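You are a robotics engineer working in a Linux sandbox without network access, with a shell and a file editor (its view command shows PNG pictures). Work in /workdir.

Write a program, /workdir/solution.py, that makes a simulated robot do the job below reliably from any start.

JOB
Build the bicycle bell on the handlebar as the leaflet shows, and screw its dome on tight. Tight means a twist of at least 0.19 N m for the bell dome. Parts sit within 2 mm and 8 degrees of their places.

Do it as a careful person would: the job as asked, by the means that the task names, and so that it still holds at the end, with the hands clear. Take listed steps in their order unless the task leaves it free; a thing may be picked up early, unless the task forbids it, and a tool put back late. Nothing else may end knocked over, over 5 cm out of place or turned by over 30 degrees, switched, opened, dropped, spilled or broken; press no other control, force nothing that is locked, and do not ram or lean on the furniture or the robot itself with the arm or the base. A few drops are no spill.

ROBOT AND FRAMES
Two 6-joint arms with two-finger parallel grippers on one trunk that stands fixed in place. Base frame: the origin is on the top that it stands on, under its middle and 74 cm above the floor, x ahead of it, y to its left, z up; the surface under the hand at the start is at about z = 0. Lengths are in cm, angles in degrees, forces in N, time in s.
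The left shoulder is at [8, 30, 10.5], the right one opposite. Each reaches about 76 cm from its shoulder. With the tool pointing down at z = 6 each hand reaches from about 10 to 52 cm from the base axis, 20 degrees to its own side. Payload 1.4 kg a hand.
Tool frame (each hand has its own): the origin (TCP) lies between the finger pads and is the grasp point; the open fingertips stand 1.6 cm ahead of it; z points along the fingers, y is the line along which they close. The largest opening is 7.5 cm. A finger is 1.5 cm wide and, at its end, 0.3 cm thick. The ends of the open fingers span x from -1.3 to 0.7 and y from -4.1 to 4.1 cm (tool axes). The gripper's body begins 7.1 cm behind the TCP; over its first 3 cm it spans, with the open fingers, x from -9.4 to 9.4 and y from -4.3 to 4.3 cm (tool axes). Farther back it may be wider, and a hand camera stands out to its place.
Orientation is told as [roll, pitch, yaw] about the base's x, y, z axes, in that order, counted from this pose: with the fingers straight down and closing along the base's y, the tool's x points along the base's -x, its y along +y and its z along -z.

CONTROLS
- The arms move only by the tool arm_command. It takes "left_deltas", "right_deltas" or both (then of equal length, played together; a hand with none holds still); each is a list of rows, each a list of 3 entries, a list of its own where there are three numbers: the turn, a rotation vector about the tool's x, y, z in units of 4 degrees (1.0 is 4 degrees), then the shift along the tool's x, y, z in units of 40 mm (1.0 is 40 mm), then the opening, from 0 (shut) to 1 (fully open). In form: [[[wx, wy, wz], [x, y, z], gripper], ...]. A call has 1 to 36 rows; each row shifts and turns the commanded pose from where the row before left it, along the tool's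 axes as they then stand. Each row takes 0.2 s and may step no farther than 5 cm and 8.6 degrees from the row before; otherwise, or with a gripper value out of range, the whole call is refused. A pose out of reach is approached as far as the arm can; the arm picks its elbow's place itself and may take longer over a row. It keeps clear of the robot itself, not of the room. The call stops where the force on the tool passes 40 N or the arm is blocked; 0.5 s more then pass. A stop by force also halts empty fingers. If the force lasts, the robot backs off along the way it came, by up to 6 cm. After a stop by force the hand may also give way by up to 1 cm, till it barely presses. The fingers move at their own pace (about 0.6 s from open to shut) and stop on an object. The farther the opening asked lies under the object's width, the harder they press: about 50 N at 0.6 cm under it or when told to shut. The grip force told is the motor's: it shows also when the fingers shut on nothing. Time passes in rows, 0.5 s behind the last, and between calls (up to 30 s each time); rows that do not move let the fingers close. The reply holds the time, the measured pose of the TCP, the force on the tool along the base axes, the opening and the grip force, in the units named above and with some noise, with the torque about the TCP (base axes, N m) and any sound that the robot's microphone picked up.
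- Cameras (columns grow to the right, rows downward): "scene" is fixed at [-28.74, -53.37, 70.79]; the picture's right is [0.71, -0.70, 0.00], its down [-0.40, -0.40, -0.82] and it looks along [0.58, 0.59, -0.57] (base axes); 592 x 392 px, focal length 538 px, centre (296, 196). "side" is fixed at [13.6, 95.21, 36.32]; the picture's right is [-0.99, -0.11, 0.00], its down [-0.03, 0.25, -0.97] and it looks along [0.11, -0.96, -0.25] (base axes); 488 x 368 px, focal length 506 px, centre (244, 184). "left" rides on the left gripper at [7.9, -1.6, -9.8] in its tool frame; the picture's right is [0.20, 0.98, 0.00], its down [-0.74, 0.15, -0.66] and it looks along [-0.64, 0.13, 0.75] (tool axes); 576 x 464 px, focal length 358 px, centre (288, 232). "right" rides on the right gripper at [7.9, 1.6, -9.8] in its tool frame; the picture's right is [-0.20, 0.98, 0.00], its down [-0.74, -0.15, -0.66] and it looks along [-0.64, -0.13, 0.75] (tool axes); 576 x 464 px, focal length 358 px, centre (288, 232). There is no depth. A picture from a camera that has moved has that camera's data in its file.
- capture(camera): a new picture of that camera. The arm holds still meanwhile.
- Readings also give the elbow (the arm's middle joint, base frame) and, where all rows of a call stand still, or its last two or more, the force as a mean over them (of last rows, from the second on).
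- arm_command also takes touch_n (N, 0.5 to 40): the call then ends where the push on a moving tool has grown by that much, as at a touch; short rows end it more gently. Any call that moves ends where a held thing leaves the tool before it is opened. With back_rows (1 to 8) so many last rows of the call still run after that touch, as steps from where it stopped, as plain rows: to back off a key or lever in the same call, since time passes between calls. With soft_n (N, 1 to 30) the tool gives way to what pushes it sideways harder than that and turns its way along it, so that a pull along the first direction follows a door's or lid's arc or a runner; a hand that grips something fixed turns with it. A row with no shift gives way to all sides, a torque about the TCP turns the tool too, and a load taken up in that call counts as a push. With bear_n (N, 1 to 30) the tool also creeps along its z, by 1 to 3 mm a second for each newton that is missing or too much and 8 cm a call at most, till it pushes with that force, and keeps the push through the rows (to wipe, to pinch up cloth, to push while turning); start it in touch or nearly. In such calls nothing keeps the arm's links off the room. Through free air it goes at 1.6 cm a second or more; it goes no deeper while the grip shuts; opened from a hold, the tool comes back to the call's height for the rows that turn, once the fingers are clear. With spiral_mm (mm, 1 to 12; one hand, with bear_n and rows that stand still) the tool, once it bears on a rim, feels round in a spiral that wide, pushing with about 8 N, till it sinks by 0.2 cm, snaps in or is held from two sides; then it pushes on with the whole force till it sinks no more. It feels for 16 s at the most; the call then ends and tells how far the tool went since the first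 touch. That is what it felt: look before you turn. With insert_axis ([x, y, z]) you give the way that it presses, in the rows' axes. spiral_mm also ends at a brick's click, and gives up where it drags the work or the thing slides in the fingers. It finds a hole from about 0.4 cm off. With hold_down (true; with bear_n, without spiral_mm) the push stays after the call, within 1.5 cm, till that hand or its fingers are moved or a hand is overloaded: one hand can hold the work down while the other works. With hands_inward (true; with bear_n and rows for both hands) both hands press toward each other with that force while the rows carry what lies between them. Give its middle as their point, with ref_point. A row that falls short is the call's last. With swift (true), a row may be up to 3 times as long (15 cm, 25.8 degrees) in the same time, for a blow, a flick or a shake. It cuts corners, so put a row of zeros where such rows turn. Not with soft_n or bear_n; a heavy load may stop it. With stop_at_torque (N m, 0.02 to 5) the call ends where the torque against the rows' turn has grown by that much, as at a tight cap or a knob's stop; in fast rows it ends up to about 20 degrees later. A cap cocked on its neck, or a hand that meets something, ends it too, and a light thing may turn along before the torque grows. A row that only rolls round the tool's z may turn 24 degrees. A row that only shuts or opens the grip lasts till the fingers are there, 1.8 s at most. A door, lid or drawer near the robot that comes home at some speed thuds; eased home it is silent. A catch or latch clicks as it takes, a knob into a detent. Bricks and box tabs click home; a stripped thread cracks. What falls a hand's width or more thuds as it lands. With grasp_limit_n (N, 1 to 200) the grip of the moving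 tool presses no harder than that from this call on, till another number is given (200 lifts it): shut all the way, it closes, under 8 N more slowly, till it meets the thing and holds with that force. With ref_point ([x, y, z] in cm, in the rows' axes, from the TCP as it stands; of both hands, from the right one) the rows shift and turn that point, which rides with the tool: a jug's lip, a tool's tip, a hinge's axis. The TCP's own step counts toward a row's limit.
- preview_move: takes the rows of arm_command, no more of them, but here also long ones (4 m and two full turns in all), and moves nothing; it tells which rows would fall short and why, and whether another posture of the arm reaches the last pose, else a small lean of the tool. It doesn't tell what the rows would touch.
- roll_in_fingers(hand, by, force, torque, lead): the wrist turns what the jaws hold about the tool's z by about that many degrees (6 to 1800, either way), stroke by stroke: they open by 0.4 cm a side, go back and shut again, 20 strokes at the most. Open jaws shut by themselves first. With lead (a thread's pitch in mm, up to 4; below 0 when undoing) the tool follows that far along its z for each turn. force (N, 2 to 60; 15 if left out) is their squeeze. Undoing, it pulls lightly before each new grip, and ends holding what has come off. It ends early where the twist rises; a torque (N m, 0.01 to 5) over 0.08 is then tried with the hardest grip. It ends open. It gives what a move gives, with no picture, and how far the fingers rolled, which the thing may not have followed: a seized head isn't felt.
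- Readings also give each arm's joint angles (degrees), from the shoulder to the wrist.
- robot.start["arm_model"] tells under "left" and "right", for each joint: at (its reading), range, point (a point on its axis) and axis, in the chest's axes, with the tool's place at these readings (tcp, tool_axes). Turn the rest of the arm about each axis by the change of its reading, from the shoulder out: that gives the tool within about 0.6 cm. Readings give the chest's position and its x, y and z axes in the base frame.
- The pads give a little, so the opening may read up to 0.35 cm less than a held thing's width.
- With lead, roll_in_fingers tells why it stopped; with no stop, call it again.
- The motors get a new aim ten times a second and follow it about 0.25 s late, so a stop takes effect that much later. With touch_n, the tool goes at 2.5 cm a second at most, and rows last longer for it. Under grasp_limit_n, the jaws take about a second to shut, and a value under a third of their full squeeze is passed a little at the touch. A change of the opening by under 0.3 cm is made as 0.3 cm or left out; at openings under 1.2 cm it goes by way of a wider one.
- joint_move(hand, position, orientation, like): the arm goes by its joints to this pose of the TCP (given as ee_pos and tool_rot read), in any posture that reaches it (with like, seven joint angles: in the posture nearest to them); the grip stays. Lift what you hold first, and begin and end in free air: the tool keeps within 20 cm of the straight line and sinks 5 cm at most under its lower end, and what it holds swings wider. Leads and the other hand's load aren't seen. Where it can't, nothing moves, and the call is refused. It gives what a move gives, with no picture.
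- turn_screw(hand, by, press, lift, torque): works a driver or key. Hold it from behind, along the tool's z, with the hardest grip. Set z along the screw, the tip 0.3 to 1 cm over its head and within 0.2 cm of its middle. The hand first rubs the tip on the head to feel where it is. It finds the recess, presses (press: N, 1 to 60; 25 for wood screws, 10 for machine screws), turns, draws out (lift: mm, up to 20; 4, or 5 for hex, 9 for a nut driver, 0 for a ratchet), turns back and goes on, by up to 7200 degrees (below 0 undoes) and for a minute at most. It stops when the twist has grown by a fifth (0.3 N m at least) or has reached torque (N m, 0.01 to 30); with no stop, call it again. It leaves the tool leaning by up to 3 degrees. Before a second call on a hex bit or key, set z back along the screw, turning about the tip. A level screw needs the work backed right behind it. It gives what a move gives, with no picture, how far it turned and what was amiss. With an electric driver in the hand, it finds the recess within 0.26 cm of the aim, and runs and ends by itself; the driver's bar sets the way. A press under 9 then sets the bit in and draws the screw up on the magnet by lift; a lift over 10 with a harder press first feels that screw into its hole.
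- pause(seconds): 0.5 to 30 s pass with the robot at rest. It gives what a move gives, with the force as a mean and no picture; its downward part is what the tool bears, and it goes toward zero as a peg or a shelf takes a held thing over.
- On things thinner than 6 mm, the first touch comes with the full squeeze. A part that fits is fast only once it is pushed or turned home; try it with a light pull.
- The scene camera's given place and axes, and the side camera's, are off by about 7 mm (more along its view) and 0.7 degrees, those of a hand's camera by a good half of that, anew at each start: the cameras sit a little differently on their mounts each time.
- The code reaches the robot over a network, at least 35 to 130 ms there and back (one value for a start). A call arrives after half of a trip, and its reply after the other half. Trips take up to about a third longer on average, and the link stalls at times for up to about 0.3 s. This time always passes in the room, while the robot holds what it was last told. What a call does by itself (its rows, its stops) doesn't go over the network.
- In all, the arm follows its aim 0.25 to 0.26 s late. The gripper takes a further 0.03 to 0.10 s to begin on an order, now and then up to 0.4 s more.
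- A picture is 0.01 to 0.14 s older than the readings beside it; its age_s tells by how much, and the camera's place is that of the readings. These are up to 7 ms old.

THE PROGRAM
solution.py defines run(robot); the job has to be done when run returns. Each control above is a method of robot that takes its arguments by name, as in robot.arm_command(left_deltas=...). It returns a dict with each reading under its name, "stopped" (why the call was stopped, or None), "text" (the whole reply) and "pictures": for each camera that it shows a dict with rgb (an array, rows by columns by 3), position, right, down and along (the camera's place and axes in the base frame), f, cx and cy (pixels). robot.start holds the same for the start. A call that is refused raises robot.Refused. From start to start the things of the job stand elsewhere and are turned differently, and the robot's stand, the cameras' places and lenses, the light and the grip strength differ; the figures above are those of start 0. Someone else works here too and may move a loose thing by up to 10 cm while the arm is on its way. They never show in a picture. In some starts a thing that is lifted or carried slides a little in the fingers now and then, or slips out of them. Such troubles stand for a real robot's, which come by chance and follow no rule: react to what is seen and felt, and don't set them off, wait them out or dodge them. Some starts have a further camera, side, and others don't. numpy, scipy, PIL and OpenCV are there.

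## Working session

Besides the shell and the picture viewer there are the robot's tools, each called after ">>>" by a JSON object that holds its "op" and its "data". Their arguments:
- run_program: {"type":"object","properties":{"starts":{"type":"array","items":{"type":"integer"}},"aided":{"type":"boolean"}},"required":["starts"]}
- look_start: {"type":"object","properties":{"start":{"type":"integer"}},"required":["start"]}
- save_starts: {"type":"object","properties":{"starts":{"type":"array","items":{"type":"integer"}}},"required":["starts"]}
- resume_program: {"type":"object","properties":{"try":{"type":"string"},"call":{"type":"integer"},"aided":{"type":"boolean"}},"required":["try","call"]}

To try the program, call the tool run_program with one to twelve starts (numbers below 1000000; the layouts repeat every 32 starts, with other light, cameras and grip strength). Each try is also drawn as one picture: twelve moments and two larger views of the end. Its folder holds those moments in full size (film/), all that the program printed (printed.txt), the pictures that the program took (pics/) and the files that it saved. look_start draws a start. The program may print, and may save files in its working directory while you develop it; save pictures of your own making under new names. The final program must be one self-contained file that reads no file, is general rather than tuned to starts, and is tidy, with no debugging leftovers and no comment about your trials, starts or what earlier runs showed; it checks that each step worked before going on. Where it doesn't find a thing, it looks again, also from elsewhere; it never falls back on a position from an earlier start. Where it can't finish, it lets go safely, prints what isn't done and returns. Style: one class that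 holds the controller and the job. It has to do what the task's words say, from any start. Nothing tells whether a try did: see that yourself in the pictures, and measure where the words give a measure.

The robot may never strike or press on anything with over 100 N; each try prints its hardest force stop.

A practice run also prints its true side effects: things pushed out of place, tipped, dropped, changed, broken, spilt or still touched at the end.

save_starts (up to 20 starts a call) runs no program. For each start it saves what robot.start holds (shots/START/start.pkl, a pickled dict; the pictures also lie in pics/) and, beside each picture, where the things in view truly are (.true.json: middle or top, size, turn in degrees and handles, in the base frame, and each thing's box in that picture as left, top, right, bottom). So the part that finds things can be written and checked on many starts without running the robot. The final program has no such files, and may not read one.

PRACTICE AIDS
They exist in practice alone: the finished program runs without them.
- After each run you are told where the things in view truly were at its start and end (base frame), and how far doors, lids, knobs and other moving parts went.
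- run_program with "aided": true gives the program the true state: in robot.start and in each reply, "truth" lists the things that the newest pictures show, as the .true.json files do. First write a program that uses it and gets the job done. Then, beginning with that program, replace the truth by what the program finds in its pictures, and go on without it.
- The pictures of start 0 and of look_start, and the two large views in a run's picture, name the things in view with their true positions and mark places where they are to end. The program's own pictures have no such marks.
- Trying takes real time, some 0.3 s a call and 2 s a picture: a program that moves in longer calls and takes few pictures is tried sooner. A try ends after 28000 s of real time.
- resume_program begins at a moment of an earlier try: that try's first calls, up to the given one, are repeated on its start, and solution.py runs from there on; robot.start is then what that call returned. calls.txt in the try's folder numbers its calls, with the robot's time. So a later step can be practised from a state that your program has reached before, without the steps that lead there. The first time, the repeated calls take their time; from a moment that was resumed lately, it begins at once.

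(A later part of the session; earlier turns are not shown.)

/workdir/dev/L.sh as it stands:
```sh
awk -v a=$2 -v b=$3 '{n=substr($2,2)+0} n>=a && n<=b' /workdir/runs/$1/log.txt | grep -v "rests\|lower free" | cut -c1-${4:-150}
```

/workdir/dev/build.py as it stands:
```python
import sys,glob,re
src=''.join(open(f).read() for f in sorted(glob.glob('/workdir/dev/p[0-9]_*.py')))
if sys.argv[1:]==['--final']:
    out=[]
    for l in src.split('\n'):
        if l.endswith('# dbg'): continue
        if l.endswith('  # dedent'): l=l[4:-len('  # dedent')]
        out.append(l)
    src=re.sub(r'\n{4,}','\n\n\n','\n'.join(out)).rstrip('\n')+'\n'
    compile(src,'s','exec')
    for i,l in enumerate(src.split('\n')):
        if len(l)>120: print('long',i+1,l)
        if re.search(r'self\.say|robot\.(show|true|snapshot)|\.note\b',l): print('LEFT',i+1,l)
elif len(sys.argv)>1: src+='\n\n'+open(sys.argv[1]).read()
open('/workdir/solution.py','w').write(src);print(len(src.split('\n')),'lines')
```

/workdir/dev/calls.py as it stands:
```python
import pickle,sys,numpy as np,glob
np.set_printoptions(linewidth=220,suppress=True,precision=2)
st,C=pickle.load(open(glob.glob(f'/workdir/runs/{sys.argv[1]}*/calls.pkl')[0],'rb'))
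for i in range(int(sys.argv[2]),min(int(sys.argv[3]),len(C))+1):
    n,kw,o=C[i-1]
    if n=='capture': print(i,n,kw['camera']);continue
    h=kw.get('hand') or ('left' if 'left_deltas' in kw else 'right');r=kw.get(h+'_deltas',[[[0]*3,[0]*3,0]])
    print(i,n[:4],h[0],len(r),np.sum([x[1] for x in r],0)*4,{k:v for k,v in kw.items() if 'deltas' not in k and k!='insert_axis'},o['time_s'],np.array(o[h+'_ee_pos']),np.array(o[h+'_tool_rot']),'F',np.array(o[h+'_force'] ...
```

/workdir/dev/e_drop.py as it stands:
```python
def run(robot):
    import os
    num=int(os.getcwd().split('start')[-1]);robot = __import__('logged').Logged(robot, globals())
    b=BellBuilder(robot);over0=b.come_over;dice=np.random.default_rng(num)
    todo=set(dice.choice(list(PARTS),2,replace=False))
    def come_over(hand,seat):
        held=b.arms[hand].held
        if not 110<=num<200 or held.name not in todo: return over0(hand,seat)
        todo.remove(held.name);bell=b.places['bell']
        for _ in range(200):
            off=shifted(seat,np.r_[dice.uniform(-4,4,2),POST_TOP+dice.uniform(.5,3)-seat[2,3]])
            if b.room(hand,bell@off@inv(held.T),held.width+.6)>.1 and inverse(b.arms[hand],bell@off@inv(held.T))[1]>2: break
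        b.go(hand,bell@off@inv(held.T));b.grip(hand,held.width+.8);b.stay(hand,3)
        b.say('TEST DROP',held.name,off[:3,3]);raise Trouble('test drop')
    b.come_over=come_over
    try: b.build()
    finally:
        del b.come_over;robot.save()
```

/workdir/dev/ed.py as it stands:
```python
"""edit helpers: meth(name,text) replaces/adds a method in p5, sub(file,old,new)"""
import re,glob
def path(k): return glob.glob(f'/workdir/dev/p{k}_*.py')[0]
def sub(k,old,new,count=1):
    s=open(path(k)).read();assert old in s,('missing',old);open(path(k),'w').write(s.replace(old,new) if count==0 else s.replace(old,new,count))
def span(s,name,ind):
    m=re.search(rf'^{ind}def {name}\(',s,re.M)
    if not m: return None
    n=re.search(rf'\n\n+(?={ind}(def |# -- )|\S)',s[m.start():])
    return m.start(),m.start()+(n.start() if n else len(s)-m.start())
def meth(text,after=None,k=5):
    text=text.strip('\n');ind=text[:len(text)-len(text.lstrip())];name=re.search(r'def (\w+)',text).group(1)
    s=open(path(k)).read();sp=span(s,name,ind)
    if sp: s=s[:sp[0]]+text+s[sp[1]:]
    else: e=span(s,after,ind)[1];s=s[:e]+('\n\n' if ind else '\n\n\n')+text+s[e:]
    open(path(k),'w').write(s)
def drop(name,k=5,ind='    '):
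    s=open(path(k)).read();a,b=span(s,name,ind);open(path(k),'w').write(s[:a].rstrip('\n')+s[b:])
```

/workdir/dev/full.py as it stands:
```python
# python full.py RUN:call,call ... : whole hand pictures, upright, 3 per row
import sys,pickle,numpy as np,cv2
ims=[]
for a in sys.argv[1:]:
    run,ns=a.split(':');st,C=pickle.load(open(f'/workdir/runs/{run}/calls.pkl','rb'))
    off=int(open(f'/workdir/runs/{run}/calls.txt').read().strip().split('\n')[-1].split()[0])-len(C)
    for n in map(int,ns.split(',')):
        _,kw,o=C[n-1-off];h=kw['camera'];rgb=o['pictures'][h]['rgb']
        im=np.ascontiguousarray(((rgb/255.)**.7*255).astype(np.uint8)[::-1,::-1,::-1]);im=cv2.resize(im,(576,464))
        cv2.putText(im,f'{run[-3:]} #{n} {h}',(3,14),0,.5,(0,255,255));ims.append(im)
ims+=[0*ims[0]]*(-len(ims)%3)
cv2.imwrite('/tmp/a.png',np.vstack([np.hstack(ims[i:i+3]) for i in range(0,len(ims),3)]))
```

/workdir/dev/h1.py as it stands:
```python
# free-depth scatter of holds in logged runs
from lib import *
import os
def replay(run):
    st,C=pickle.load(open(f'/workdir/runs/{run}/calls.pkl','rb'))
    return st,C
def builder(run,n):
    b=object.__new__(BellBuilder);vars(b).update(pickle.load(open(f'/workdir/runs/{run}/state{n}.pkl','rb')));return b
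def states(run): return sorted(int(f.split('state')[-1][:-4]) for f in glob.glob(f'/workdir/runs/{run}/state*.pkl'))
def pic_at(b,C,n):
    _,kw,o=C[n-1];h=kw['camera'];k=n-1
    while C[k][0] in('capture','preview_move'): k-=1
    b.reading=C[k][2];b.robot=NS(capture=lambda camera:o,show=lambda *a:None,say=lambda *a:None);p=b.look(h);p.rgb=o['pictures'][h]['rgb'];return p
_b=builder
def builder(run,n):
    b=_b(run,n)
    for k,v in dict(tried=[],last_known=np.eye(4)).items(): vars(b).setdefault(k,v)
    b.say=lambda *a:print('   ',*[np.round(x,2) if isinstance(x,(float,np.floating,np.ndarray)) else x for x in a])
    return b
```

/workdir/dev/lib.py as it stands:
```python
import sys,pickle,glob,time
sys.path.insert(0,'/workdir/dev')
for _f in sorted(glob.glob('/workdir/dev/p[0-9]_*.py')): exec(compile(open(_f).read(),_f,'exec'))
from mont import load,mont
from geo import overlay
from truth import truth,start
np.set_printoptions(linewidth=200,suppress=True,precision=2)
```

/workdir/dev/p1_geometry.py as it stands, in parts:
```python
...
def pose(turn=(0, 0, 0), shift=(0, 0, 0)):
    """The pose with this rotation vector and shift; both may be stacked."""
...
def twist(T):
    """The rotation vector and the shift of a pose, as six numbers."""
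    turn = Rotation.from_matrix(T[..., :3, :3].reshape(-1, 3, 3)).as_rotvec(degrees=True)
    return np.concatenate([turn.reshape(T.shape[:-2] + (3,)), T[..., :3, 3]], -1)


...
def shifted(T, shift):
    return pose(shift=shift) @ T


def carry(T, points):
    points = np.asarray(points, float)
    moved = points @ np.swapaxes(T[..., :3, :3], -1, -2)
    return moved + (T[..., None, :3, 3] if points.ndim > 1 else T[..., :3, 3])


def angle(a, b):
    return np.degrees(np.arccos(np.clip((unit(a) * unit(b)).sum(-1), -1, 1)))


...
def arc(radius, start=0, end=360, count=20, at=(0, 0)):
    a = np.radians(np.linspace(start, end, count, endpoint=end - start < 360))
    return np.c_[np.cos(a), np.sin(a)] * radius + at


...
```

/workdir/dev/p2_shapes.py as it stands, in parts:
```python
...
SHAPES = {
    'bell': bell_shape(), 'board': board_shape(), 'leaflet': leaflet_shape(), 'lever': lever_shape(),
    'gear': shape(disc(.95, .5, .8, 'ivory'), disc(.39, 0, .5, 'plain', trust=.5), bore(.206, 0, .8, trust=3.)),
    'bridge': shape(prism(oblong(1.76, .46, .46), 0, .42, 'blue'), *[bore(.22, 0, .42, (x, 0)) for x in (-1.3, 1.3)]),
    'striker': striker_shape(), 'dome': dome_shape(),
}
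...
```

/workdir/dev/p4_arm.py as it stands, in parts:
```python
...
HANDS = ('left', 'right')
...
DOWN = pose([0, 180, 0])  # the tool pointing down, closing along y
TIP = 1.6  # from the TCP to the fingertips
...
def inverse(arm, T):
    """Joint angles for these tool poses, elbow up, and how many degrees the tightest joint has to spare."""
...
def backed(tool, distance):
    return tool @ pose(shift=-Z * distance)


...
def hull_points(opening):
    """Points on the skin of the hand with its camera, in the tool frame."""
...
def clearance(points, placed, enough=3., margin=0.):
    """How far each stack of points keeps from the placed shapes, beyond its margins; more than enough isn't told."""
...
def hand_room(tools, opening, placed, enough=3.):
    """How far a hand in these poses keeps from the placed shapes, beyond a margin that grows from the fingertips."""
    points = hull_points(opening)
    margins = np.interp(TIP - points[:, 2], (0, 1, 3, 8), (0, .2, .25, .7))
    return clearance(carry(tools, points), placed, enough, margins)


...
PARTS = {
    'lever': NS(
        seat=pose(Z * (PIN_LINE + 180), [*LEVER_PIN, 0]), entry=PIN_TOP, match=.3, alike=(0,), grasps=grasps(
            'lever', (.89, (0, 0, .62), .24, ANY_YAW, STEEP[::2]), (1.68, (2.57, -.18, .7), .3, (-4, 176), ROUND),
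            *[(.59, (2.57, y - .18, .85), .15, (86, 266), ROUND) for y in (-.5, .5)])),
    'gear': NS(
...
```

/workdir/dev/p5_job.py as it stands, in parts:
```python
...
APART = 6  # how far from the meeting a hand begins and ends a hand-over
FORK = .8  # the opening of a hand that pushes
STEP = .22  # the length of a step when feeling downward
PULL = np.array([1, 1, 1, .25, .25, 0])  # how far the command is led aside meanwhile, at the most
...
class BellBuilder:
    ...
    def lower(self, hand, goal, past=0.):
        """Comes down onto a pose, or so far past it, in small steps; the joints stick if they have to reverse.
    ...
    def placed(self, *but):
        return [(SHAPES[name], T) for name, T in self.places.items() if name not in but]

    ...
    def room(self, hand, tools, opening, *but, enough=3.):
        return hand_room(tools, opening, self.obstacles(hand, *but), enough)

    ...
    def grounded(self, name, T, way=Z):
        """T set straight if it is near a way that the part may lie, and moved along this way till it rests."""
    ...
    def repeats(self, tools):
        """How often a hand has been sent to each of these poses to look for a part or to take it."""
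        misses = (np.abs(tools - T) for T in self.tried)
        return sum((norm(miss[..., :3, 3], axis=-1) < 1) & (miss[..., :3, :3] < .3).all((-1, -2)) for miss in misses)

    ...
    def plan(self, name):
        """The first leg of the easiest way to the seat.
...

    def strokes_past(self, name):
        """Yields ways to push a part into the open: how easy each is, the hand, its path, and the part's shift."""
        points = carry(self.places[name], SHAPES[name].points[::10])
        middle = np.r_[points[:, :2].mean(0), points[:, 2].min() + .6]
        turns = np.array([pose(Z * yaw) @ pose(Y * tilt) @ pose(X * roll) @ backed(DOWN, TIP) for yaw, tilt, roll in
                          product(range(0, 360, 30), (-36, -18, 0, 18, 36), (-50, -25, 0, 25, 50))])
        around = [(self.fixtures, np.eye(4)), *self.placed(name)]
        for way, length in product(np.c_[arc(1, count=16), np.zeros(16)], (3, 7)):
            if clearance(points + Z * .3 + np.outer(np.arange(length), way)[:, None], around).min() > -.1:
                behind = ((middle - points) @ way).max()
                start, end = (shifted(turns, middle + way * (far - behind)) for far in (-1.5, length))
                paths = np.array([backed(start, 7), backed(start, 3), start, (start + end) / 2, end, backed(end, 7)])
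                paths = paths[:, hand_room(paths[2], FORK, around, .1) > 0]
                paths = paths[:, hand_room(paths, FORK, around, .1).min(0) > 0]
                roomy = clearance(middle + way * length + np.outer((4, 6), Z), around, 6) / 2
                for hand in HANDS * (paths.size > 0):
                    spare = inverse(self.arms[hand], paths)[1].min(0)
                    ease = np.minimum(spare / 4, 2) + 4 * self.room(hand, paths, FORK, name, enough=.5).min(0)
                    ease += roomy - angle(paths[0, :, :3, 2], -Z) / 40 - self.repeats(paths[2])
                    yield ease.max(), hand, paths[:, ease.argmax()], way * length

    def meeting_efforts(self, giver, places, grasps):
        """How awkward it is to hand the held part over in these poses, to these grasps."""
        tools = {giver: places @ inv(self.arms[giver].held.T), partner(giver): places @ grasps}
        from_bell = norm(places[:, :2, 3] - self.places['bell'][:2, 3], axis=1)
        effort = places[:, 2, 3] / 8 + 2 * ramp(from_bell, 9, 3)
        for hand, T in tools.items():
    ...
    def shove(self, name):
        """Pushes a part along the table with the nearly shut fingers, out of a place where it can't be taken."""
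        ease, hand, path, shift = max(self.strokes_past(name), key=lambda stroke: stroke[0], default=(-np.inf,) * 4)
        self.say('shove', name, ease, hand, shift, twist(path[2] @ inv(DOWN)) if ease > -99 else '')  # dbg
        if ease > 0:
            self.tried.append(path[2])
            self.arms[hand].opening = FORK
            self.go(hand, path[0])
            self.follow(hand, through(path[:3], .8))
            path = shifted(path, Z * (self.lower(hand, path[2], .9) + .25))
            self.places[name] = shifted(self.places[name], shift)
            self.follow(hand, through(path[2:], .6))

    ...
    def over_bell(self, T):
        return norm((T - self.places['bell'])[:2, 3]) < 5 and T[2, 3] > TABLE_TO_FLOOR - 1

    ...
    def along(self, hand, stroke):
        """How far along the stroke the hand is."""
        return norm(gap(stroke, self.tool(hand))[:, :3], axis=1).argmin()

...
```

```bash
cd /workdir/dev; python - <<'E'
from ed import *
sub(5,"hand_room(paths[2], FORK, around, .1)","hand_room(paths[2], FORK, around, 1)")
sub(5,"hand_room(paths, FORK, around, .1)","hand_room(paths, FORK, around, 1)")
sub(5,"name, enough=.5).min(0)","name, enough=1.2).min(0)")
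E
grep -h "spotted lever" ../runs/034_start123/log.txt | tail -3;  grep -h "spotted striker" ../runs/034_start83/log.txt | tail -3
cat > g2.py <<'E'
from h1 import *
import re
for run,name in (('034_start123','lever'),('034_start83','striker')):
    b=builder(run,states(run)[-1]);b.tried=[]
    l=[l for l in open(f'/workdir/runs/{run}/log.txt') if 'spotted '+name in l][-1];v=np.array(l.split('[')[1].strip(']\n').split(),float)
    for a in b.arms.values(): a.held=None
    for T in (pose(v[:3],v[3:]),b.places['bell']@pose(Z*40,[0,0,-7.3]),b.places['bell']@pose(Z*0,[0.5,2.5,-7.3]),b.places['bell']@pose(Z*90,[0,-10,-7.3])):
        b.places[name]=b.grounded(name,T)
        print(run,twist(inv(b.places['bell'])@b.places[name]))
        t=time.time();print(b.plan(name) is None,time.time()-t)
        t=time.time();r=sorted(b.strokes_past(name),key=lambda s:-s[0]);print(time.time()-t,len(r))
        for e,h,p,sh in r[:2]: print(round(e,2),h,sh,twist(p[2]@inv(DOWN)),angle(p[2][:3,2],-Z))
E
./py g2.py | cut -c1-170
```

```text
 269.3 #81 spotted lever 0.69 0.81 [ 86.42  27.17  34.84  25.43 -14.47   1.11]
 285.8 #84 spotted lever 0.76 0.67 [ 88.6   28.07  36.39  25.35 -14.71   0.91]
 301.2 #87 spotted lever 0.65 0.86 [ 88.89  28.46  36.31  25.63 -14.89   0.88]
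 530.6 #313 spotted striker 0.51 1.0 [60.01 78.24 79.64 12.77 -2.02  0.26]
 559.8 #319 spotted striker 0.57 1.0 [ 63.58 -53.94 -66.37  15.05  -1.41   0.35]
 594.1 #334 spotted striker 0.49 1.0 [54.31 64.29 84.13 12.82 -1.54  0.65]
034_start123 [87.57 29.01 38.01 -4.21 -3.5  -6.51]
    no plan 450.33 445.09
True 8.75474238395691
4.026459693908691 0
034_start123 [ 0.    0.   40.    0.    0.   -7.31]
    plan lever right stop 49 total 4.9 efforts 1.8 1.42 pick [ 19.34  36.78 -53.14  32.92 -11.24   1.91] put [  42.95   22.84 -118.01   44.34  -42.68    1.92] w 0.59
False 9.105039834976196
3.382831573486328 0
034_start123 [ 0.    0.    0.    0.5   2.5  -7.31]
    plan lever right stop 41 total 15.36 efforts 13.17 0.49 pick [ 0.96 19.98 -5.43 33.56 -9.31  1.89] put [-15.    16.08  85.05  43.21 -36.93   1.9 ] w 1.68
False 9.011237859725952
2.950096845626831 0
034_start123 [  0.     0.    90.     0.   -10.    -7.31]
    plan lever left stop 32 total 9.82 efforts 5.34 1.63 pick [-59.79   2.86 164.28  28.44 -18.83   1.91] put [ 32.68  30.47 -89.78  28.36  27.7    1.92] w 0.59
False 9.305537939071655
5.490667343139648 0
034_start83 [ 30.52  95.2  115.5   -4.92 -20.11  -6.92]
    no plan 10831.0 13.44
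True 5.822550058364868
5.981672286987305 44
6.3 right [2.68 6.47 0.  ] [ 0.    0.   90.   12.51 -4.29  2.19] 0.0
6.3 left [0. 7. 0.] [ -0.    -0.   -90.    13.71  -4.93   2.19] 0.0
034_start83 [ 0.    0.   40.   -0.    0.   -7.31]
    no plan 36.98 34.01
True 6.205979824066162
3.7975902557373047 0
034_start83 [ 0.    0.    0.    0.5   2.5  -7.31]
    plan striker left stop 26 total 3.56 efforts 2.03 0.18 pick [-3.98  9.47 45.52 32.7  11.05  2.56] put [  7.85   7.85 -89.75  31.    31.71   2.57] w 4.29
False 5.807403564453125
2.7404069900512695 0
034_start83 [  0.     0.    90.     0.   -10.    -7.31]
    no plan 144.04 141.23
True 6.045620441436768
4.5899269580841064 0
```

```bash
cd /workdir/dev; cat > g3.py <<'E'
from h1 import *
run,name='034_start123','lever'
b=builder(run,states(run)[-1]);b.tried=[]
b.places[name]=b.grounded(name,pose([88.89,28.46,36.31],[25.63,-14.89,.88]))
points = carry(b.places[name], SHAPES[name].points[::10])
middle = np.r_[points[:, :2].mean(0), points[:, 2].min() + .6];B=inv(b.places['bell'])
print(carry(B,middle),carry(B,points).min(0),carry(B,points).max(0),{k:carry(B,T[:3,3]) for k,T in b.places.items()})
turns = np.array([pose(Z * yaw) @ pose(Y * tilt) @ pose(X * roll) @ backed(DOWN, TIP) for yaw, tilt, roll in product(range(0, 360, 30), (-36, -18, 0, 18, 36), (-50, -25, 0, 25, 50))])
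around = [(b.fixtures, np.eye(4)), *b.placed(name)]
for way in np.c_[arc(1, count=8), np.zeros(8)]:
    length=3;behind = ((middle - points) @ way).max()
    start, end = (shifted(turns, middle + way * (far - behind)) for far in (-1.5, length))
    paths = np.array([backed(start, 7), backed(start, 3), start, (start + end) / 2, end, backed(end, 7)])
    r=hand_room(paths,FORK,around,1)
    print(way,clearance(points + Z * .3 + np.outer(np.arange(length), way)[:, None], around).min(),(r>0).sum(1),r.min(0).max())
E
./py g3.py | cut -c1-370
```

```text
[-3.33 -3.25 -6.66] [-5.8  -5.11 -7.26] [-1.2  -1.64 -5.58] {'bell': array([0., 0., 0.]), 'board': array([-13.56,  22.5 ,  -7.3 ]), 'leaflet': array([17. , 20. , -7.3]), 'gear': array([-11.8,  27.2,  -5.7]), 'bridge': array([-14.94,  18.15,  -5.3 ]), 'striker': array([-5.41, -2.44, -7.3 ]), 'dome': array([  9.54, -13.6 ,  -7.3 ]), 'lever': array([-4.21, -3.5 , -6.51])
[1. 0. 0.] -0.011991990970606103 [149 120  83   0   2 132] -0.15017407182257272
[0.71 0.71 0.  ] -0.03896830112179139 [147 106  69   1   0 133] -0.1279366078177994
[0. 1. 0.] -0.2374694993643055 [139  88  32   0   2 128] -0.14225263859903498
[-0.71  0.71  0.  ] -0.17833452719236714 [146  48   5   0   0 134] -0.27814055080765104
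[-1.  0.  0.] -0.09011853494551159 [141  40   5   6   0 139] -0.30211890139612024
[-0.71 -0.71  0.  ] -0.05589028679907693 [130  37   5   6   0 136] -0.28850559535882103
[-0. -1.  0.] -0.011991990970606103 [123  79  21   1   4 133] -0.09594060133879523
[ 0.71 -0.71  0.  ] -0.011991990970606103 [133  98   0   0   7 145] -0.24711068736920072
```

```bash
cd /workdir/dev; python - <<'E'
from ed import *
meth('''
    def strokes_past(self, name):
        """Yields ways to push a part into the open: how easy each is, the hand, its path, and the part's shift.

        Other loose parts are better left alone, but may be pushed along.
        """
        points = carry(self.places[name], SHAPES[name].points[::10])
        middle = np.r_[points[:, :2].mean(0), points[:, 2].min() + .6]
        turns = np.array([pose(Z * yaw) @ pose(Y * tilt) @ pose(X * roll) @ backed(DOWN, TIP) for yaw, tilt, roll in
                          product(range(0, 360, 30), range(-36, 37, 18), range(-60, 61, 20))])
        loose = [name, *(other for other in PARTS if other in self.places and not self.over_bell(self.places[other]))]
        fixed = [(self.fixtures, np.eye(4)), *self.placed(*loose)]
        for way, length in product(np.c_[arc(1, count=16), np.zeros(16)], (2, 4, 7)):
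            swept, behind = points + Z * .3 + np.outer(range(length + 1), way)[:, None], ((middle - points) @ way).max()
            if clearance(swept, fixed).min() > -.1:
                start, end = (shifted(turns, middle + way * (far - behind)) for far in (-1.3, length))
                paths = np.array([backed(start, 7), backed(start, 3), start, (start + end) / 2, end, backed(end, 7)])
                for step in (2, 4, 3, 1, 0, 5):
                    paths = paths[:, hand_room(paths[step], FORK, fixed + self.placed() * (step < 3), 1) > 0]
                roomy = clearance(middle + way * length + np.outer((0, 4, 6), Z), self.placed(name), 5) / 2
                for hand in HANDS * (paths.size > 0):
                    spare = inverse(self.arms[hand], paths)[1].min(0)
                    ease = roomy + 3 * self.room(hand, paths, FORK, name, enough=1.2).min(0) + np.minimum(spare / 6, 1)
                    ease -= angle(paths[0, :, :3, 2], -Z) / 40 + self.repeats(paths[2]) + 99 * (spare < 2)
                    yield ease.max(), hand, paths[:, ease.argmax()], way * length
''')
sub(5,"        if ease > 0:\n","        if ease > -5:\n")
E
./py g2.py | cut -c1-170
```

```text
034_start123 [87.57 29.01 38.01 -4.21 -3.5  -6.51]
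    no plan 450.33 445.09
True 9.5022132396698
16.14622449874878 54
1.81 right [-2.68 -6.47  0.  ] [-23.5    6.3  148.4   27.35 -11.38   2.16] 17.999999999999986
1.44 left [-2.68  6.47  0.  ] [  12.07  -20.91 -118.57   26.83  -16.29    2.14] 19.999999999999993
034_start123 [ 0.    0.   40.    0.    0.   -7.31]
    plan lever right stop 49 total 4.9 efforts 1.8 1.42 pick [ 19.34  36.78 -53.14  32.92 -11.24   1.91] put [  42.95   22.84 -118.01   44.34  -42.68    1.92] w 0.59
False 9.483870506286621
9.236378908157349 8
-101.1 right [-2.  0.  0.] [  9.42  35.16 -29.    34.81 -11.51   1.88] 35.999999999999986
-101.1 right [-1.85 -0.77  0.  ] [  9.42  35.16 -29.    34.62 -10.19   1.88] 35.999999999999986
034_start123 [ 0.    0.    0.    0.5   2.5  -7.31]
    plan lever right stop 41 total 15.36 efforts 13.17 0.49 pick [ 0.96 19.98 -5.43 33.56 -9.31  1.89] put [-15.    16.08  85.05  43.21 -36.93   1.9 ] w 1.68
False 9.6318678855896
7.822531461715698 6
0.64 left [2. 0. 0.] [-55.62   0.   171.19  26.08  -9.1    1.88] 35.999999999999986
-99.82 right [2. 0. 0.] [-55.62   0.   171.19  26.08  -9.1    1.88] 35.999999999999986
034_start123 [  0.     0.    90.     0.   -10.    -7.31]
    plan lever left stop 32 total 9.82 efforts 5.34 1.63 pick [-59.79   2.86 164.28  28.44 -18.83   1.91] put [ 32.68  30.47 -89.78  28.36  27.7    1.92] w 0.59
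False 9.134321212768555
14.681907176971436 10
-103.49 right [-0. -2.  0.] [  0.    36.     0.    30.7  -17.27   1.88] 35.999999999999986
-103.72 right [-0.77 -1.85  0.  ] [  0.    36.     0.    32.03 -17.48   1.88] 35.999999999999986
034_start83 [ 30.52  95.2  115.5   -4.92 -20.11  -6.92]
    no plan 10831.0 13.44
True 6.1678526401519775
16.269227266311646 70
5.0 right [2.68 6.47 0.  ] [ 0.    0.   60.   12.58 -4.1   2.19] 0.0
5.0 left [0. 4. 0.] [ -0.    -0.   -90.    13.71  -4.73   2.19] 0.0
034_start83 [ 0.    0.   40.   -0.    0.   -7.31]
    no plan 36.98 34.01
True 6.321323871612549
12.16605830192566 2
0.73 right [-1.85  0.77  0.  ] [ 18.83  32.61 -57.94  33.96   7.3    1.88] 35.999999999999986
-114.27 left [-1.85  0.77  0.  ] [ 18.83  32.61 -57.94  33.96   7.3    1.88] 35.999999999999986
034_start83 [ 0.    0.    0.    0.5   2.5  -7.31]
    plan striker left stop 26 total 3.56 efforts 2.03 0.18 pick [-3.98  9.47 45.52 32.7  11.05  2.56] put [  7.85   7.85 -89.75  31.    31.71   2.57] w 4.29
False 6.26263165473938
8.883538961410522 0
034_start83 [  0.     0.    90.     0.   -10.    -7.31]
    no plan 144.04 141.23
True 6.5757646560668945
15.192801237106323 0
```

```bash
cd /workdir/dev; python - <<'E'
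from ed import *
sub(5,"FORK = .8  # the opening of a hand that pushes\n","")
sub(5,"FORK","0",0)
sub(5,"with the nearly shut fingers","with the shut fingers")
sub(5,"points[:, 2].min() + .6]","points[:, 2].min() + .3]")
sub(5,"""        loose = [name,""","""        turns = shifted(turns, -Z * carry(turns, hull_points(0))[..., 2:].min(1))
        loose = [name,""")
sub(5,"self.lower(hand, path[2], .9) + .25","self.lower(hand, path[2], .9) + .15")
E
sed -i 's/t=time.time();print(b.plan(name) is None,time.time()-t)/pass/' g2.py; ./py g2.py | cut -c1-170
```

```text
034_start123 [87.57 29.01 38.01 -4.21 -3.5  -6.51]
16.96621084213257 58
1.92 left [-2.68  6.47  0.  ] [  1.57 -29.3  -85.1   26.75 -16.09   2.04] 26.657965008003934
1.84 right [-2.68 -6.47  0.  ] [-23.5    6.3  148.4   27.35 -11.38   1.99] 17.999999999999986
034_start123 [ 0.    0.   40.    0.    0.   -7.31]
9.867357730865479 14
-0.24 left [ 1.41 -1.41  0.  ] [ 46.72 -46.72 -80.93  27.67  -9.49   1.34] 59.999999999999986
-0.25 left [ 1.53 -3.7   0.  ] [ 46.72 -46.72 -80.93  28.25  -8.71   1.34] 59.999999999999986
034_start123 [ 0.    0.    0.    0.5   2.5  -7.31]
8.140352964401245 6
0.76 left [2. 0. 0.] [-55.62   0.   171.19  26.08  -9.1    1.84] 35.999999999999986
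-99.7 right [2. 0. 0.] [-55.62   0.   171.19  26.08  -9.1    1.84] 35.999999999999986
034_start123 [  0.     0.    90.     0.   -10.    -7.31]
14.786593675613403 24
0.3 left [1.85 0.77 0.  ] [  35.69  -61.82 -107.07   25.76  -21.15    1.34] 59.999999999999986
0.09 left [1.41 1.41 0.  ] [  35.69  -61.82 -107.07   25.84  -22.71    1.34] 59.999999999999986
034_start83 [ 30.52  95.2  115.5   -4.92 -20.11  -6.92]
15.997886896133423 80
4.38 right [2.68 6.47 0.  ] [ 0.    0.   60.   12.58 -4.1   1.89] 0.0
4.38 left [0. 4. 0.] [ -0.    -0.   -90.    13.71  -4.73   1.89] 0.0
034_start83 [ 0.    0.   40.   -0.    0.   -7.31]
12.507886409759521 18
0.88 right [-1.85  0.77  0.  ] [ 18.83  32.61 -57.94  33.96   7.3    1.84] 35.999999999999986
0.53 right [-1.41  1.41  0.  ] [ 18.83  32.61 -57.94  33.04   6.41   1.84] 35.999999999999986
034_start83 [ 0.    0.    0.    0.5   2.5  -7.31]
9.4535973072052 2
-105.41 right [-0.77  1.85  0.  ] [  -5.74   50.49 -107.18   34.46    6.95    1.77] 43.23489678326613
-114.38 left [-0.77  1.85  0.  ] [  -5.74   50.49 -107.18   34.46    6.95    1.77] 43.23489678326613
034_start83 [  0.     0.    90.     0.   -10.    -7.31]
16.64322805404663 28
0.28 right [-1.85  0.77  0.  ] [58.57 15.69 27.18 26.39  0.1   1.34] 59.999999999999986
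0.27 right [-0.77  1.85  0.  ] [58.57 15.69 27.18 25.05 -1.27  1.34] 59.999999999999986
```

```bash
cd /workdir/dev; python build.py e_drop.py
```

```text
1848 lines
```

>>> {"op": "run_program", "data": {"starts": [205,211,226,227,228,229], "aided": true}}

```text
start 205: the program ran to its end; ended at 655 s after 462 calls; force stops 1, the hardest at 41 N; side effects: none; picture: runs/035_start205/film.png
truly, at the start (base frame, cm): thumb lever middle [42.3, 39.3, 0.7], turned -11.0 degrees; gear middle [54.1, 25.3, 2.0], turned -160.0 degrees; bridge middle [45.0, 28.1, 2.2], turned -160.0 degrees; striker middle [46.4, 9.9, 0.7], turned 94.0 degrees; bell dome middle [7.2, 6.7, 1.3], turned -21.0 degrees; bell parts board middle [49.3, 26.7, 1.1], turned -160.0 degrees; bell leaflet middle [69.2, 7.3, 13.3], turned -139.0 degrees
truly, at the end (base frame, cm): thumb lever middle [29.2, 10.7, 7.9], turned -133.0 degrees; gear middle [32.4, 10.5, 7.6], turned 165.0 degrees; bridge middle [31.1, 10.6, 8.3], turned 177.0 degrees; striker middle [31.5, 9.6, 8.4], turned 42.0 degrees; bell dome middle [31.5, 9.5, 9.1], turned 78.0 degrees; bell parts board middle [49.3, 26.7, 1.1], turned -160.0 degrees
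   [366 arm_command] STOP stopped in row 27 (left hand): the arm was blocked (hand on something outside); the commanded pose is now the measured one []
 492.1 #366 TROUBLE stopped in row 27 (left hand): the arm was blocked (hand on something outside); the commanded pose is now the measured one
 494.8 #368 TROUBLE the left hand has run into something
   [370 arm_command] STOP stopped in row 6 (left hand): the force on the tool passed its limit at 41 N (the readings are from after the stop); the commanded pose is now the measured one []
 497.7 #370 TROUBLE stopped in row 6 (left hand): the force on the tool passed its limit at 41 N (the readings are from after the stop); the commanded pose is now the measured one
 500.2 #372 TROUBLE the left hand has run into something
 502.0 #374 TROUBLE the left hand has run into something

start 211: the program ran to its end; ended at 769 s after 516 calls; force stops 0; side effects: none; picture: runs/035_start211/film.png
truly, at the start (base frame, cm): thumb lever middle [24.1, 9.4, 0.7], turned 164.0 degrees; gear middle [51.9, 28.7, 2.0], turned -137.0 degrees; bridge middle [42.5, 27.8, 2.2], turned -137.0 degrees; striker middle [51.4, 38.9, 0.7], turned -47.0 degrees; bell dome middle [9.4, 12.5, 1.3], turned -99.0 degrees; bell parts board middle [47.0, 28.2, 1.1], turned -137.0 degrees; bell leaflet middle [70.1, 6.3, 13.3], turned -141.0 degrees
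truly, at the end (base frame, cm): thumb lever middle [29.2, 10.7, 7.9], turned -133.0 degrees; striker middle [31.4, 9.5, 8.4], turned 44.0 degrees; bell dome middle [31.5, 9.5, 9.1], turned -55.0 degrees; bell parts board middle [47.0, 28.2, 1.1], turned -137.0 degrees
 134.9 #84 TROUBLE the gear is no longer where it was
 501.4 #378 TROUBLE the left hand is caught on something

start 226: the program ran to its end; ended at 709 s after 536 calls; force stops 0; side effects: none; picture: runs/035_start226/film.png
truly, at the start (base frame, cm): thumb lever middle [22.0, -9.1, 0.7], turned 78.0 degrees; gear middle [22.7, 20.9, 2.0], turned -67.0 degrees; bridge middle [20.3, 11.8, 2.2], turned -67.0 degrees; striker middle [36.1, -8.9, 0.7], turned -90.0 degrees; bell dome middle [33.1, -30.1, 1.3], turned 161.0 degrees; bell leaflet middle [56.9, 21.8, 13.3], turned -78.0 degrees; bell parts board middle [21.5, 16.1, 1.1], turned -67.0 degrees
truly, at the end (base frame, cm): thumb lever middle [28.1, -6.8, 7.9], turned -91.0 degrees; gear middle [30.5, -4.7, 7.6], turned 131.0 degrees; bridge middle [29.5, -5.5, 8.3], turned -137.0 degrees; striker middle [30.4, -6.0, 8.4], turned -90.0 degrees; bell dome middle [30.5, -6.0, 9.1], turned 60.0 degrees; bell parts board middle [21.5, 16.1, 1.1], turned -67.0 degrees; bell leaflet middle [56.9, 21.8, 13.3], turned -78.0 degrees
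 136.9 #77 TROUBLE the gear is no longer where it was
 335.6 #280 TROUBLE the bridge would not go on

start 227: the program ran to its end; ended at 647 s after 468 calls; force stops 0; side effects: none; picture: runs/035_start227/film.png
truly, at the start (base frame, cm): thumb lever middle [18.2, -17.4, 0.7], turned 84.0 degrees; gear middle [36.0, 10.5, 2.0], turned -96.0 degrees; bridge middle [29.4, 3.7, 2.2], turned -96.0 degrees; striker middle [20.2, 17.5, 0.7], turned 23.0 degrees; bell dome middle [37.1, -30.0, 1.3], turned -34.0 degrees; bell leaflet middle [55.6, 8.4, 13.3], turned -78.0 degrees; bell parts board middle [32.6, 6.8, 1.1], turned -96.0 degrees; blue plug middle [20.2, 65.0, 0.8], turned 0.0 degrees
truly, at the end (base frame, cm): thumb lever middle [28.1, -16.8, 7.9], turned -90.0 degrees; gear middle [30.5, -14.6, 7.6], turned -86.0 degrees; bridge middle [29.5, -15.5, 8.3], turned -137.0 degrees; striker middle [30.5, -16.0, 8.4], turned -90.0 degrees; bell dome middle [30.5, -16.0, 9.1], turned 76.0 degrees; bell parts board middle [32.4, 6.8, 1.1], turned -96.0 degrees; blue plug middle [20.2, 65.0, 0.8], turned 0.0 degrees; bell leaflet middle [55.6, 8.4, 13.3], turned -78.0 degrees

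start 228: the program ran to its end; ended at 613 s after 446 calls; force stops 0; side effects: none; picture: runs/035_start228/film.png
truly, at the start (base frame, cm): thumb lever middle [24.2, -5.1, 0.7], turned -171.0 degrees; gear middle [26.5, 19.7, 2.0], turned -118.0 degrees; bridge middle [17.9, 15.7, 2.2], turned -118.0 degrees; striker middle [37.5, 27.3, 0.7], turned 148.0 degrees; bell dome middle [38.5, -32.0, 1.3], turned -78.0 degrees; bell leaflet middle [57.3, 19.1, 13.3], turned -102.0 degrees; bell parts board middle [22.0, 17.5, 1.1], turned -118.0 degrees
truly, at the end (base frame, cm): thumb lever middle [28.1, -6.8, 7.9], turned -89.0 degrees; gear middle [30.5, -4.7, 7.6], turned -133.0 degrees; bridge middle [29.5, -5.5, 8.3], turned -137.0 degrees; striker middle [30.5, -6.1, 8.4], turned 88.0 degrees; bell dome middle [30.5, -6.0, 9.1], turned 1.0 degrees; bell parts board middle [22.0, 17.5, 1.1], turned -118.0 degrees; bell leaflet middle [57.3, 19.1, 13.3], turned -102.0 degrees; blue plug middle [20.2, 75.0, 0.8], turned 0.0 degrees

start 229: the program ran to its end; ended at 605 s after 454 calls; force stops 0; side effects: none; picture: runs/035_start229/film.png
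truly, at the start (base frame, cm): thumb lever middle [25.9, 23.1, 0.7], turned -99.0 degrees; gear middle [21.7, 14.0, 2.0], turned -88.0 degrees; bridge middle [16.2, 6.3, 2.2], turned -88.0 degrees; striker middle [15.7, -5.7, 0.7], turned 120.0 degrees; bell dome middle [21.0, -33.0, 1.3], turned 94.0 degrees; bell leaflet middle [53.1, 2.4, 13.3], turned -95.0 degrees; bell parts board middle [18.9, 9.9, 1.1], turned -88.0 degrees
truly, at the end (base frame, cm): thumb lever middle [23.1, -11.8, 7.9], turned -91.0 degrees; striker middle [25.5, -11.0, 8.4], turned 90.0 degrees; bell dome middle [25.5, -11.0, 9.1], turned 153.0 degrees; bell parts board middle [18.9, 9.9, 1.1], turned -88.0 degrees; bell leaflet middle [53.1, 2.4, 13.3], turned -95.0 degrees
```

```bash
cd /workdir/dev; sh L.sh 035_start205 330 384 200 | cut -c1-200 | grep -v "anchor\|line up"; python calls.py 035_start205 362 378 | cut -c1-190
```

```text
 410.6 #334 lower bears [ 0.2   0.09 -0.07 -0.08  0.06 -0.37] 0.52 4.3
 416.0 #337 start [-0.2   0.22 -0.25] [0.5, 0.9, 9.2] [-0.18, 0.18, 0.09]
 424.0 #347 fast 10 0.17 -5.1
 442.4 #353 stroke 336 [1.1, -1.3, 0.1] [-0.02, 0.04, 0.06]
 463.4 #358 stroke 574 [-0.4, 1.2, 0.5] [-0.42, -0.21, 0.05]
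 485.0 #364 stroke 812 [-0.2, -0.9, 2.0] [-0.23, -0.07, 0.03]
 492.1 #366 TROUBLE stopped in row 27 (left hand): the arm was blocked (hand on something outside); the commanded pose is now the measured one
 494.8 #368 TROUBLE the left hand has run into something
 497.7 #370 TROUBLE stopped in row 6 (left hand): the force on the tool passed its limit at 41 N (the readings are from after the stop); the commanded pose is now the measured one
 500.2 #372 TROUBLE the left hand has run into something
 502.0 #374 TROUBLE the left hand has run into something
 503.8 #377 inspect bridge 0.03 0.58 [-0.02  0.49 -2.85  0.    0.    0.04]
 503.8 #377 inspect striker 0.07 0.97 [ 1.55 -4.28 58.22 -0.01 -0.02  0.79]
 503.8 #377 inspect dome 0.45 0.95 [ 0.43 -3.66  1.45 -0.08 -0.04 -0.07]
 503.8 #377 == check dome
362 arm_ l 1 [ 0.18  0.03 -0.02] {} 473.8 [31.26  9.12  9.93] [-2.3  0.4 75.3] F [-1.4  0.7  0. ] T [-0.04 -0.01 -0.04] 6.48 0.1 
363 arm_ l 1 [0 0 0] {'grasp_limit_n': 25} 475.2 [31.34  9.11  9.97] [-2.5  0.5 75.4] F [1.2 0.1 0.4] T [-0.01  0.08 -0.01] 5.67 21.4 
364 arm_ l 34 [-0.43 -0.41  0.16] {'stop_at_torque': 0.18} 485.0 [31.13  8.82  9.93] [   1.8    1.  -161.8] F [-0.2 -0.9  2. ] T [-0.23 -0.07  0.03] 5.6 20.8 
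365 arm_ l 1 [0 0 0] {} 486.2 [31.13  8.82  9.93] [   1.7    1.2 -161.9] F [-0.6 -0.2  0.5] T [ 0.03  0.01 -0.02] 6.5 0.0 
366 arm_ l 36 [0.48 0.32 0.01] {} 492.1 [30.92 10.52  9.83] [  3.8   0.1 -53. ] F [ 0.2 -1.1  6.2] T [-0.15 -0.01 -0.62] 6.5 0.1 stopped in row 27 (left hand): the arm was blocked (hand on s
367 arm_ l 1 [0 0 0] {} 493.0 [31.01 10.59  9.89] [  4.4   0.1 -51.1] F [ 0.2 -1.  -0.3] T [ 0.07 -0.25 -1.11] 7.11 0.8 
368 arm_ l 6 [-0.09  0.02 -3.49] {} 494.8 [31.06 10.5  10.16] [  4.6   3.1 -50.8] F [ -3.1   2.5 -19.5] T [ 0.58 -0.57 -1.13] 7.12 1.3 
369 arm_ l 1 [0 0 0] {} 495.6 [31.17 10.62 10.22] [  5.4   3.2 -50.3] F [ -3.2   1.9 -17.6] T [ 0.55 -0.52 -0.97] 7.5 0.1 
370 arm_ l 6 [-0.05  0.03 -3.49] {} 497.7 [31.36 10.44 10.14] [  5.2   7.8 -52.5] F [-0.4  1.5 -3. ] T [-0.09 -0.12 -0.31] 7.5 0.0 stopped in row 6 (left hand): the force on the tool passed 
371 arm_ l 1 [0 0 0] {} 498.5 [31.33 10.45 10.15] [  5.2   7.9 -52.2] F [-0.6  2.4 -3.1] T [-0.05 -0.11 -0.34] 7.5 0.1 
372 arm_ l 6 [ 0.02  0.03 -3.49] {} 500.2 [31.35 10.34 10.36] [  5.   10.8 -51.4] F [ -4.4   3.9 -15.6] T [ 0.29 -0.42 -0.41] 7.5 0.0 
373 arm_ l 1 [0 0 0] {} 501.0 [31.35 10.35 10.37] [  5.   10.8 -51.4] F [ -5.1   4.2 -15.2] T [ 0.29 -0.4  -0.42] 7.5 0.0 
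374 arm_ l 6 [ 0.06  0.02 -3.48] {} 502.0 [31.34 10.35 10.4 ] [  5.1  10.7 -51.1] F [ -3.6   4.3 -15.3] T [ 0.32 -0.44 -0.47] 7.5 0.0 
375 arm_ l 1 [0 0 0] {} 502.8 [31.34 10.36 10.4 ] [  5.1  10.7 -51.2] F [ -3.9   2.4 -14.8] T [ 0.3  -0.38 -0.38] 7.5 0.1 
376 arm_ l 6 [ 0.06  0.02 -3.48] {} 503.8 [31.31 10.36 10.43] [  5.2  10.5 -51.2] F [ -2.1   3.5 -14.2] T [ 0.27 -0.34 -0.38] 7.5 0.1 
377 capture left
378 arm_ l 23 [ 0.04 -3.88 -3.51] {} 512.4 [30.93  9.19 16.93] [-5.   3.3 77.6] F [ 0.7 -0.5  0.8] T [ 0.05 -0.01  0.01] 6.45 0.1 
```

```bash
cd /workdir/dev; sh L.sh 035_start211 350 384 170 | cut -c1-200 ; python calls.py 035_start211 374 378 | cut -c1-190; echo; sh L.sh 035_start226 190 282 130 | grep "touch\|close\|true\|grip\|off\|home\|bears\|hold" | head -40
```

```text
 476.0 #355 grip 5.67 44.9
 476.0 #355 off [ 0.   -0.6   0.   -0.07 -0.   -0.09]
 486.5 #359 anchor bell 0.42 0.47 [ 0.52 -0.58 -0.34 -0.01  0.05 -0.21]
 486.5 #359 hold dome [0.33 0.39] [-0.01 -0.03  0.    0.16  0.    0.  ] TRUE dz -0.65 free -0.45 tilt 1
 486.5 #359 line up 3.3 [ 0.81  0.23 -0.43 -0.18  0.1  -0.33]
 487.8 #361 anchor bell 0.42 0.46 [ 0.02  0.13 -0.02 -0.03 -0.02  0.09]
 487.8 #361 hold dome [0.34 0.4 ] [-0.    0.19 -0.    0.28 -0.1   0.01] TRUE dz -0.52 free -0.04 tilt 1
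 487.8 #361 line up 3.3 [ 0.3   0.08 -0.11 -0.26  0.26  0.1 ]
 489.1 #363 anchor bell 0.4 0.45 [ 0.08 -0.31  0.06  0.08  0.16 -0.06]
 489.1 #363 hold dome [0.35 0.37] [ 0.02  0.09  0.    0.   -0.    0.  ] TRUE dz -0.63 free -0.12 tilt 2
 489.1 #363 line up 3.3 [ 0.31 -0.45 -0.22 -0.03  0.18  0.29]
 494.0 #369 anchor bell 0.37 0.39 [-0.05 -0.13  0.06 -0.03  0.03 -0.09]
 494.0 #369 hold dome [0.36 0.38] [ 0.02  0.14 -0.    0.   -0.    0.  ] TRUE dz -0.69 free -0.07 tilt 2
 494.0 #369 line up 1.7 [ 0.13  0.35  0.12 -0.11 -0.01 -0.08]
 495.2 #371 anchor bell 0.38 0.4 [-0.03 -0.07 -0.1  -0.04 -0.02 -0.04]
 495.2 #371 hold dome [0.36 0.38] [ 0.03  0.1  -0.    0.01 -0.    0.  ] TRUE dz -0.73 free -0.03 tilt 2
 495.2 #371 line up 1.7 [ 0.27  0.04 -0.27 -0.07 -0.02 -0.1 ]
 498.3 #375 anchor bell 0.29 0.39 [-0.15  0.   -0.57 -0.01  0.16 -0.26]
 498.3 #375 hold dome [0.34 0.35] [ 0.02  0.14 -0.    0.01 -0.01  0.  ] TRUE dz -0.95 free -0.01 tilt 2
 498.3 #375 line up 1.7 [ 0.09  0.16 -0.43 -0.17  0.16 -0.35]
 501.4 #378 TROUBLE the left hand is caught on something
 512.5 #382 hold dome [0.29 0.31] [-0.    0.32 -0.   -0.07  0.05  0.  ] TRUE dz -0.60 free -0.40 tilt 0
374 arm_ l 1 [-0.01  0.05  0.12] {} 498.3 [31.27  8.89 11.15] [-4.   0.8 75.2] F [0.  1.1 2.4] T [-0.03  0.01 -0.03] 5.67 44.8 
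375 capture left
376 arm_ l 1 [-0.22  0.04  0.37] {} 499.9 [31.34  8.94 11.11] [-4.1  0.7 75.1] F [-0.6 -0.2  5.8] T [0.   0.02 0.02] 5.67 44.2 
377 arm_ l 1 [-0.16  0.09  0.33] {} 500.6 [31.34  9.02 11.11] [-4.6  1.  74.3] F [-0.4  0.5  2.6] T [0.03 0.05 0.03] 5.67 44.5 
378 arm_ l 1 [-0.08  0.07  0.33] {} 501.4 [31.33  8.98 11.09] [-4.6  1.1 74.3] F [ 0.3 -0.3  7. ] T [ 0.    0.03 -0.02] 5.67 44.6 

 270.3 #191 hold bridge [0.81 0.81] [-0.02 -0.15  0.08  0.01  0.   -0.  ] TRUE dz 0.02 free 0.07 tilt 4
 270.3 #191 home? [ 0.34 -0.15  0.48  0.12  0.02 -0.4 ]
 274.7 #197 hold bridge [0.85 0.85] [-0.04  0.28 -0.25 -0.   -0.    0.  ] TRUE dz 0.00 free 0.05 tilt 3
 279.1 #202 lower bears [-0.8   0.31  0.04  0.01 -0.12 -0.4 ] 0.69 4.0
 279.9 #204 hold bridge [0.79 0.79] [-0.03 -0.07  0.17  0.01 -0.   -0.  ] TRUE dz -0.02 free 0.05 tilt 3
 279.9 #204 home? [-0.28  0.04  0.56  0.   -0.02 -0.44]
 282.9 #208 hold bridge [0.87 0.87] [-0.04  0.15 -0.2  -0.01  0.    0.  ] TRUE dz 0.03 free 0.03 tilt 3
 286.5 #212 lower bears [-0.02 -0.2  -0.04  0.15  0.   -0.32] 0.34 4.0
 287.3 #214 hold bridge [0.82 0.82] [-0.01 -0.25  0.05  0.01 -0.   -0.  ] TRUE dz -0.05 free 0.09 tilt 4
 287.3 #214 home? [-0.55 -0.94 -0.62  0.23  0.01 -0.41]
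 291.8 #220 hold bridge [0.84 0.84] [-0.02  0.13 -0.08 -0.    0.01 -0.  ] TRUE dz -0.02 free 0.06 tilt 5
 294.5 #224 hold bridge [0.86 0.87] [ 0.    0.33  0.05 -0.    0.   -0.  ] TRUE dz -0.05 free 0.03 tilt 4
 298.9 #229 lower bears [-0.07 -0.35 -0.11  0.06 -0.03 -0.42] 0.48 5.1
 299.6 #231 hold bridge [0.81 0.81] [-0.02 -0.04 -0.05  0.   -0.01 -0.  ] TRUE dz -0.04 free 0.03 tilt 4
 299.6 #231 home? [ 0.22  0.05  0.3  -0.01  0.06 -0.43]
 301.9 #234 hold bridge [0.88 0.88] [ 0.02  0.08  0.04 -0.    0.01 -0.  ] TRUE dz 0.01 free 0.03 tilt 4
 305.4 #238 lower bears [ 0.08 -0.12 -0.11  0.07  0.05 -0.36] 0.39 6.1
 306.2 #240 hold bridge [0.78 0.78] [ 0.   -0.13  0.15  0.01 -0.   -0.  ] TRUE dz -0.02 free 0.05 tilt 4
 306.2 #240 home? [ 0.38 -0.    0.31  0.12  0.07 -0.41]
 308.4 #243 hold bridge [0.81 0.81] [ 0.    0.16 -0.14 -0.    0.   -0.  ] TRUE dz -0.05 free 0.05 tilt 4
 313.5 #249 lower bears [-0.29  0.03 -0.06 -0.03 -0.   -0.22] 0.77 4.1
 314.3 #251 hold bridge [0.83 0.84] [-0.02 -0.2  -0.04  0.   -0.01 -0.  ] TRUE dz -0.08 free 0.05 tilt 4
 314.3 #251 home? [-1.02 -0.82 -0.75  0.14 -0.13 -0.44]
 318.7 #257 hold bridge [0.85 0.85] [-0.01  0.18 -0.13 -0.01  0.01 -0.  ] TRUE dz -0.07 free 0.04 tilt 5
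 322.2 #262 hold bridge [0.85 0.85] [-0.01  0.08  0.07 -0.    0.   -0.  ] TRUE dz -0.02 free 0.03 tilt 5
 325.6 #267 hold bridge [0.84 0.84] [ 0.01  0.02 -0.15  0.    0.   -0.  ] TRUE dz 0.00 free 0.09 tilt 5
 329.1 #272 hold bridge [0.86 0.86] [-0.01  0.05  0.07 -0.    0.   -0.  ] TRUE dz -0.01 free 0.02 tilt 4
 333.4 #277 lower bears [-0.31 -0.04  0.08  0.04 -0.09 -0.36] 0.64 4.1
 334.2 #279 hold bridge [0.78 0.79] [-0.02 -0.04  0.14  0.   -0.01 -0.  ] TRUE dz -0.04 free 0.03 tilt 4
 334.2 #279 home? [ 0.01  0.08  0.19 -0.04  0.03 -0.43]
```

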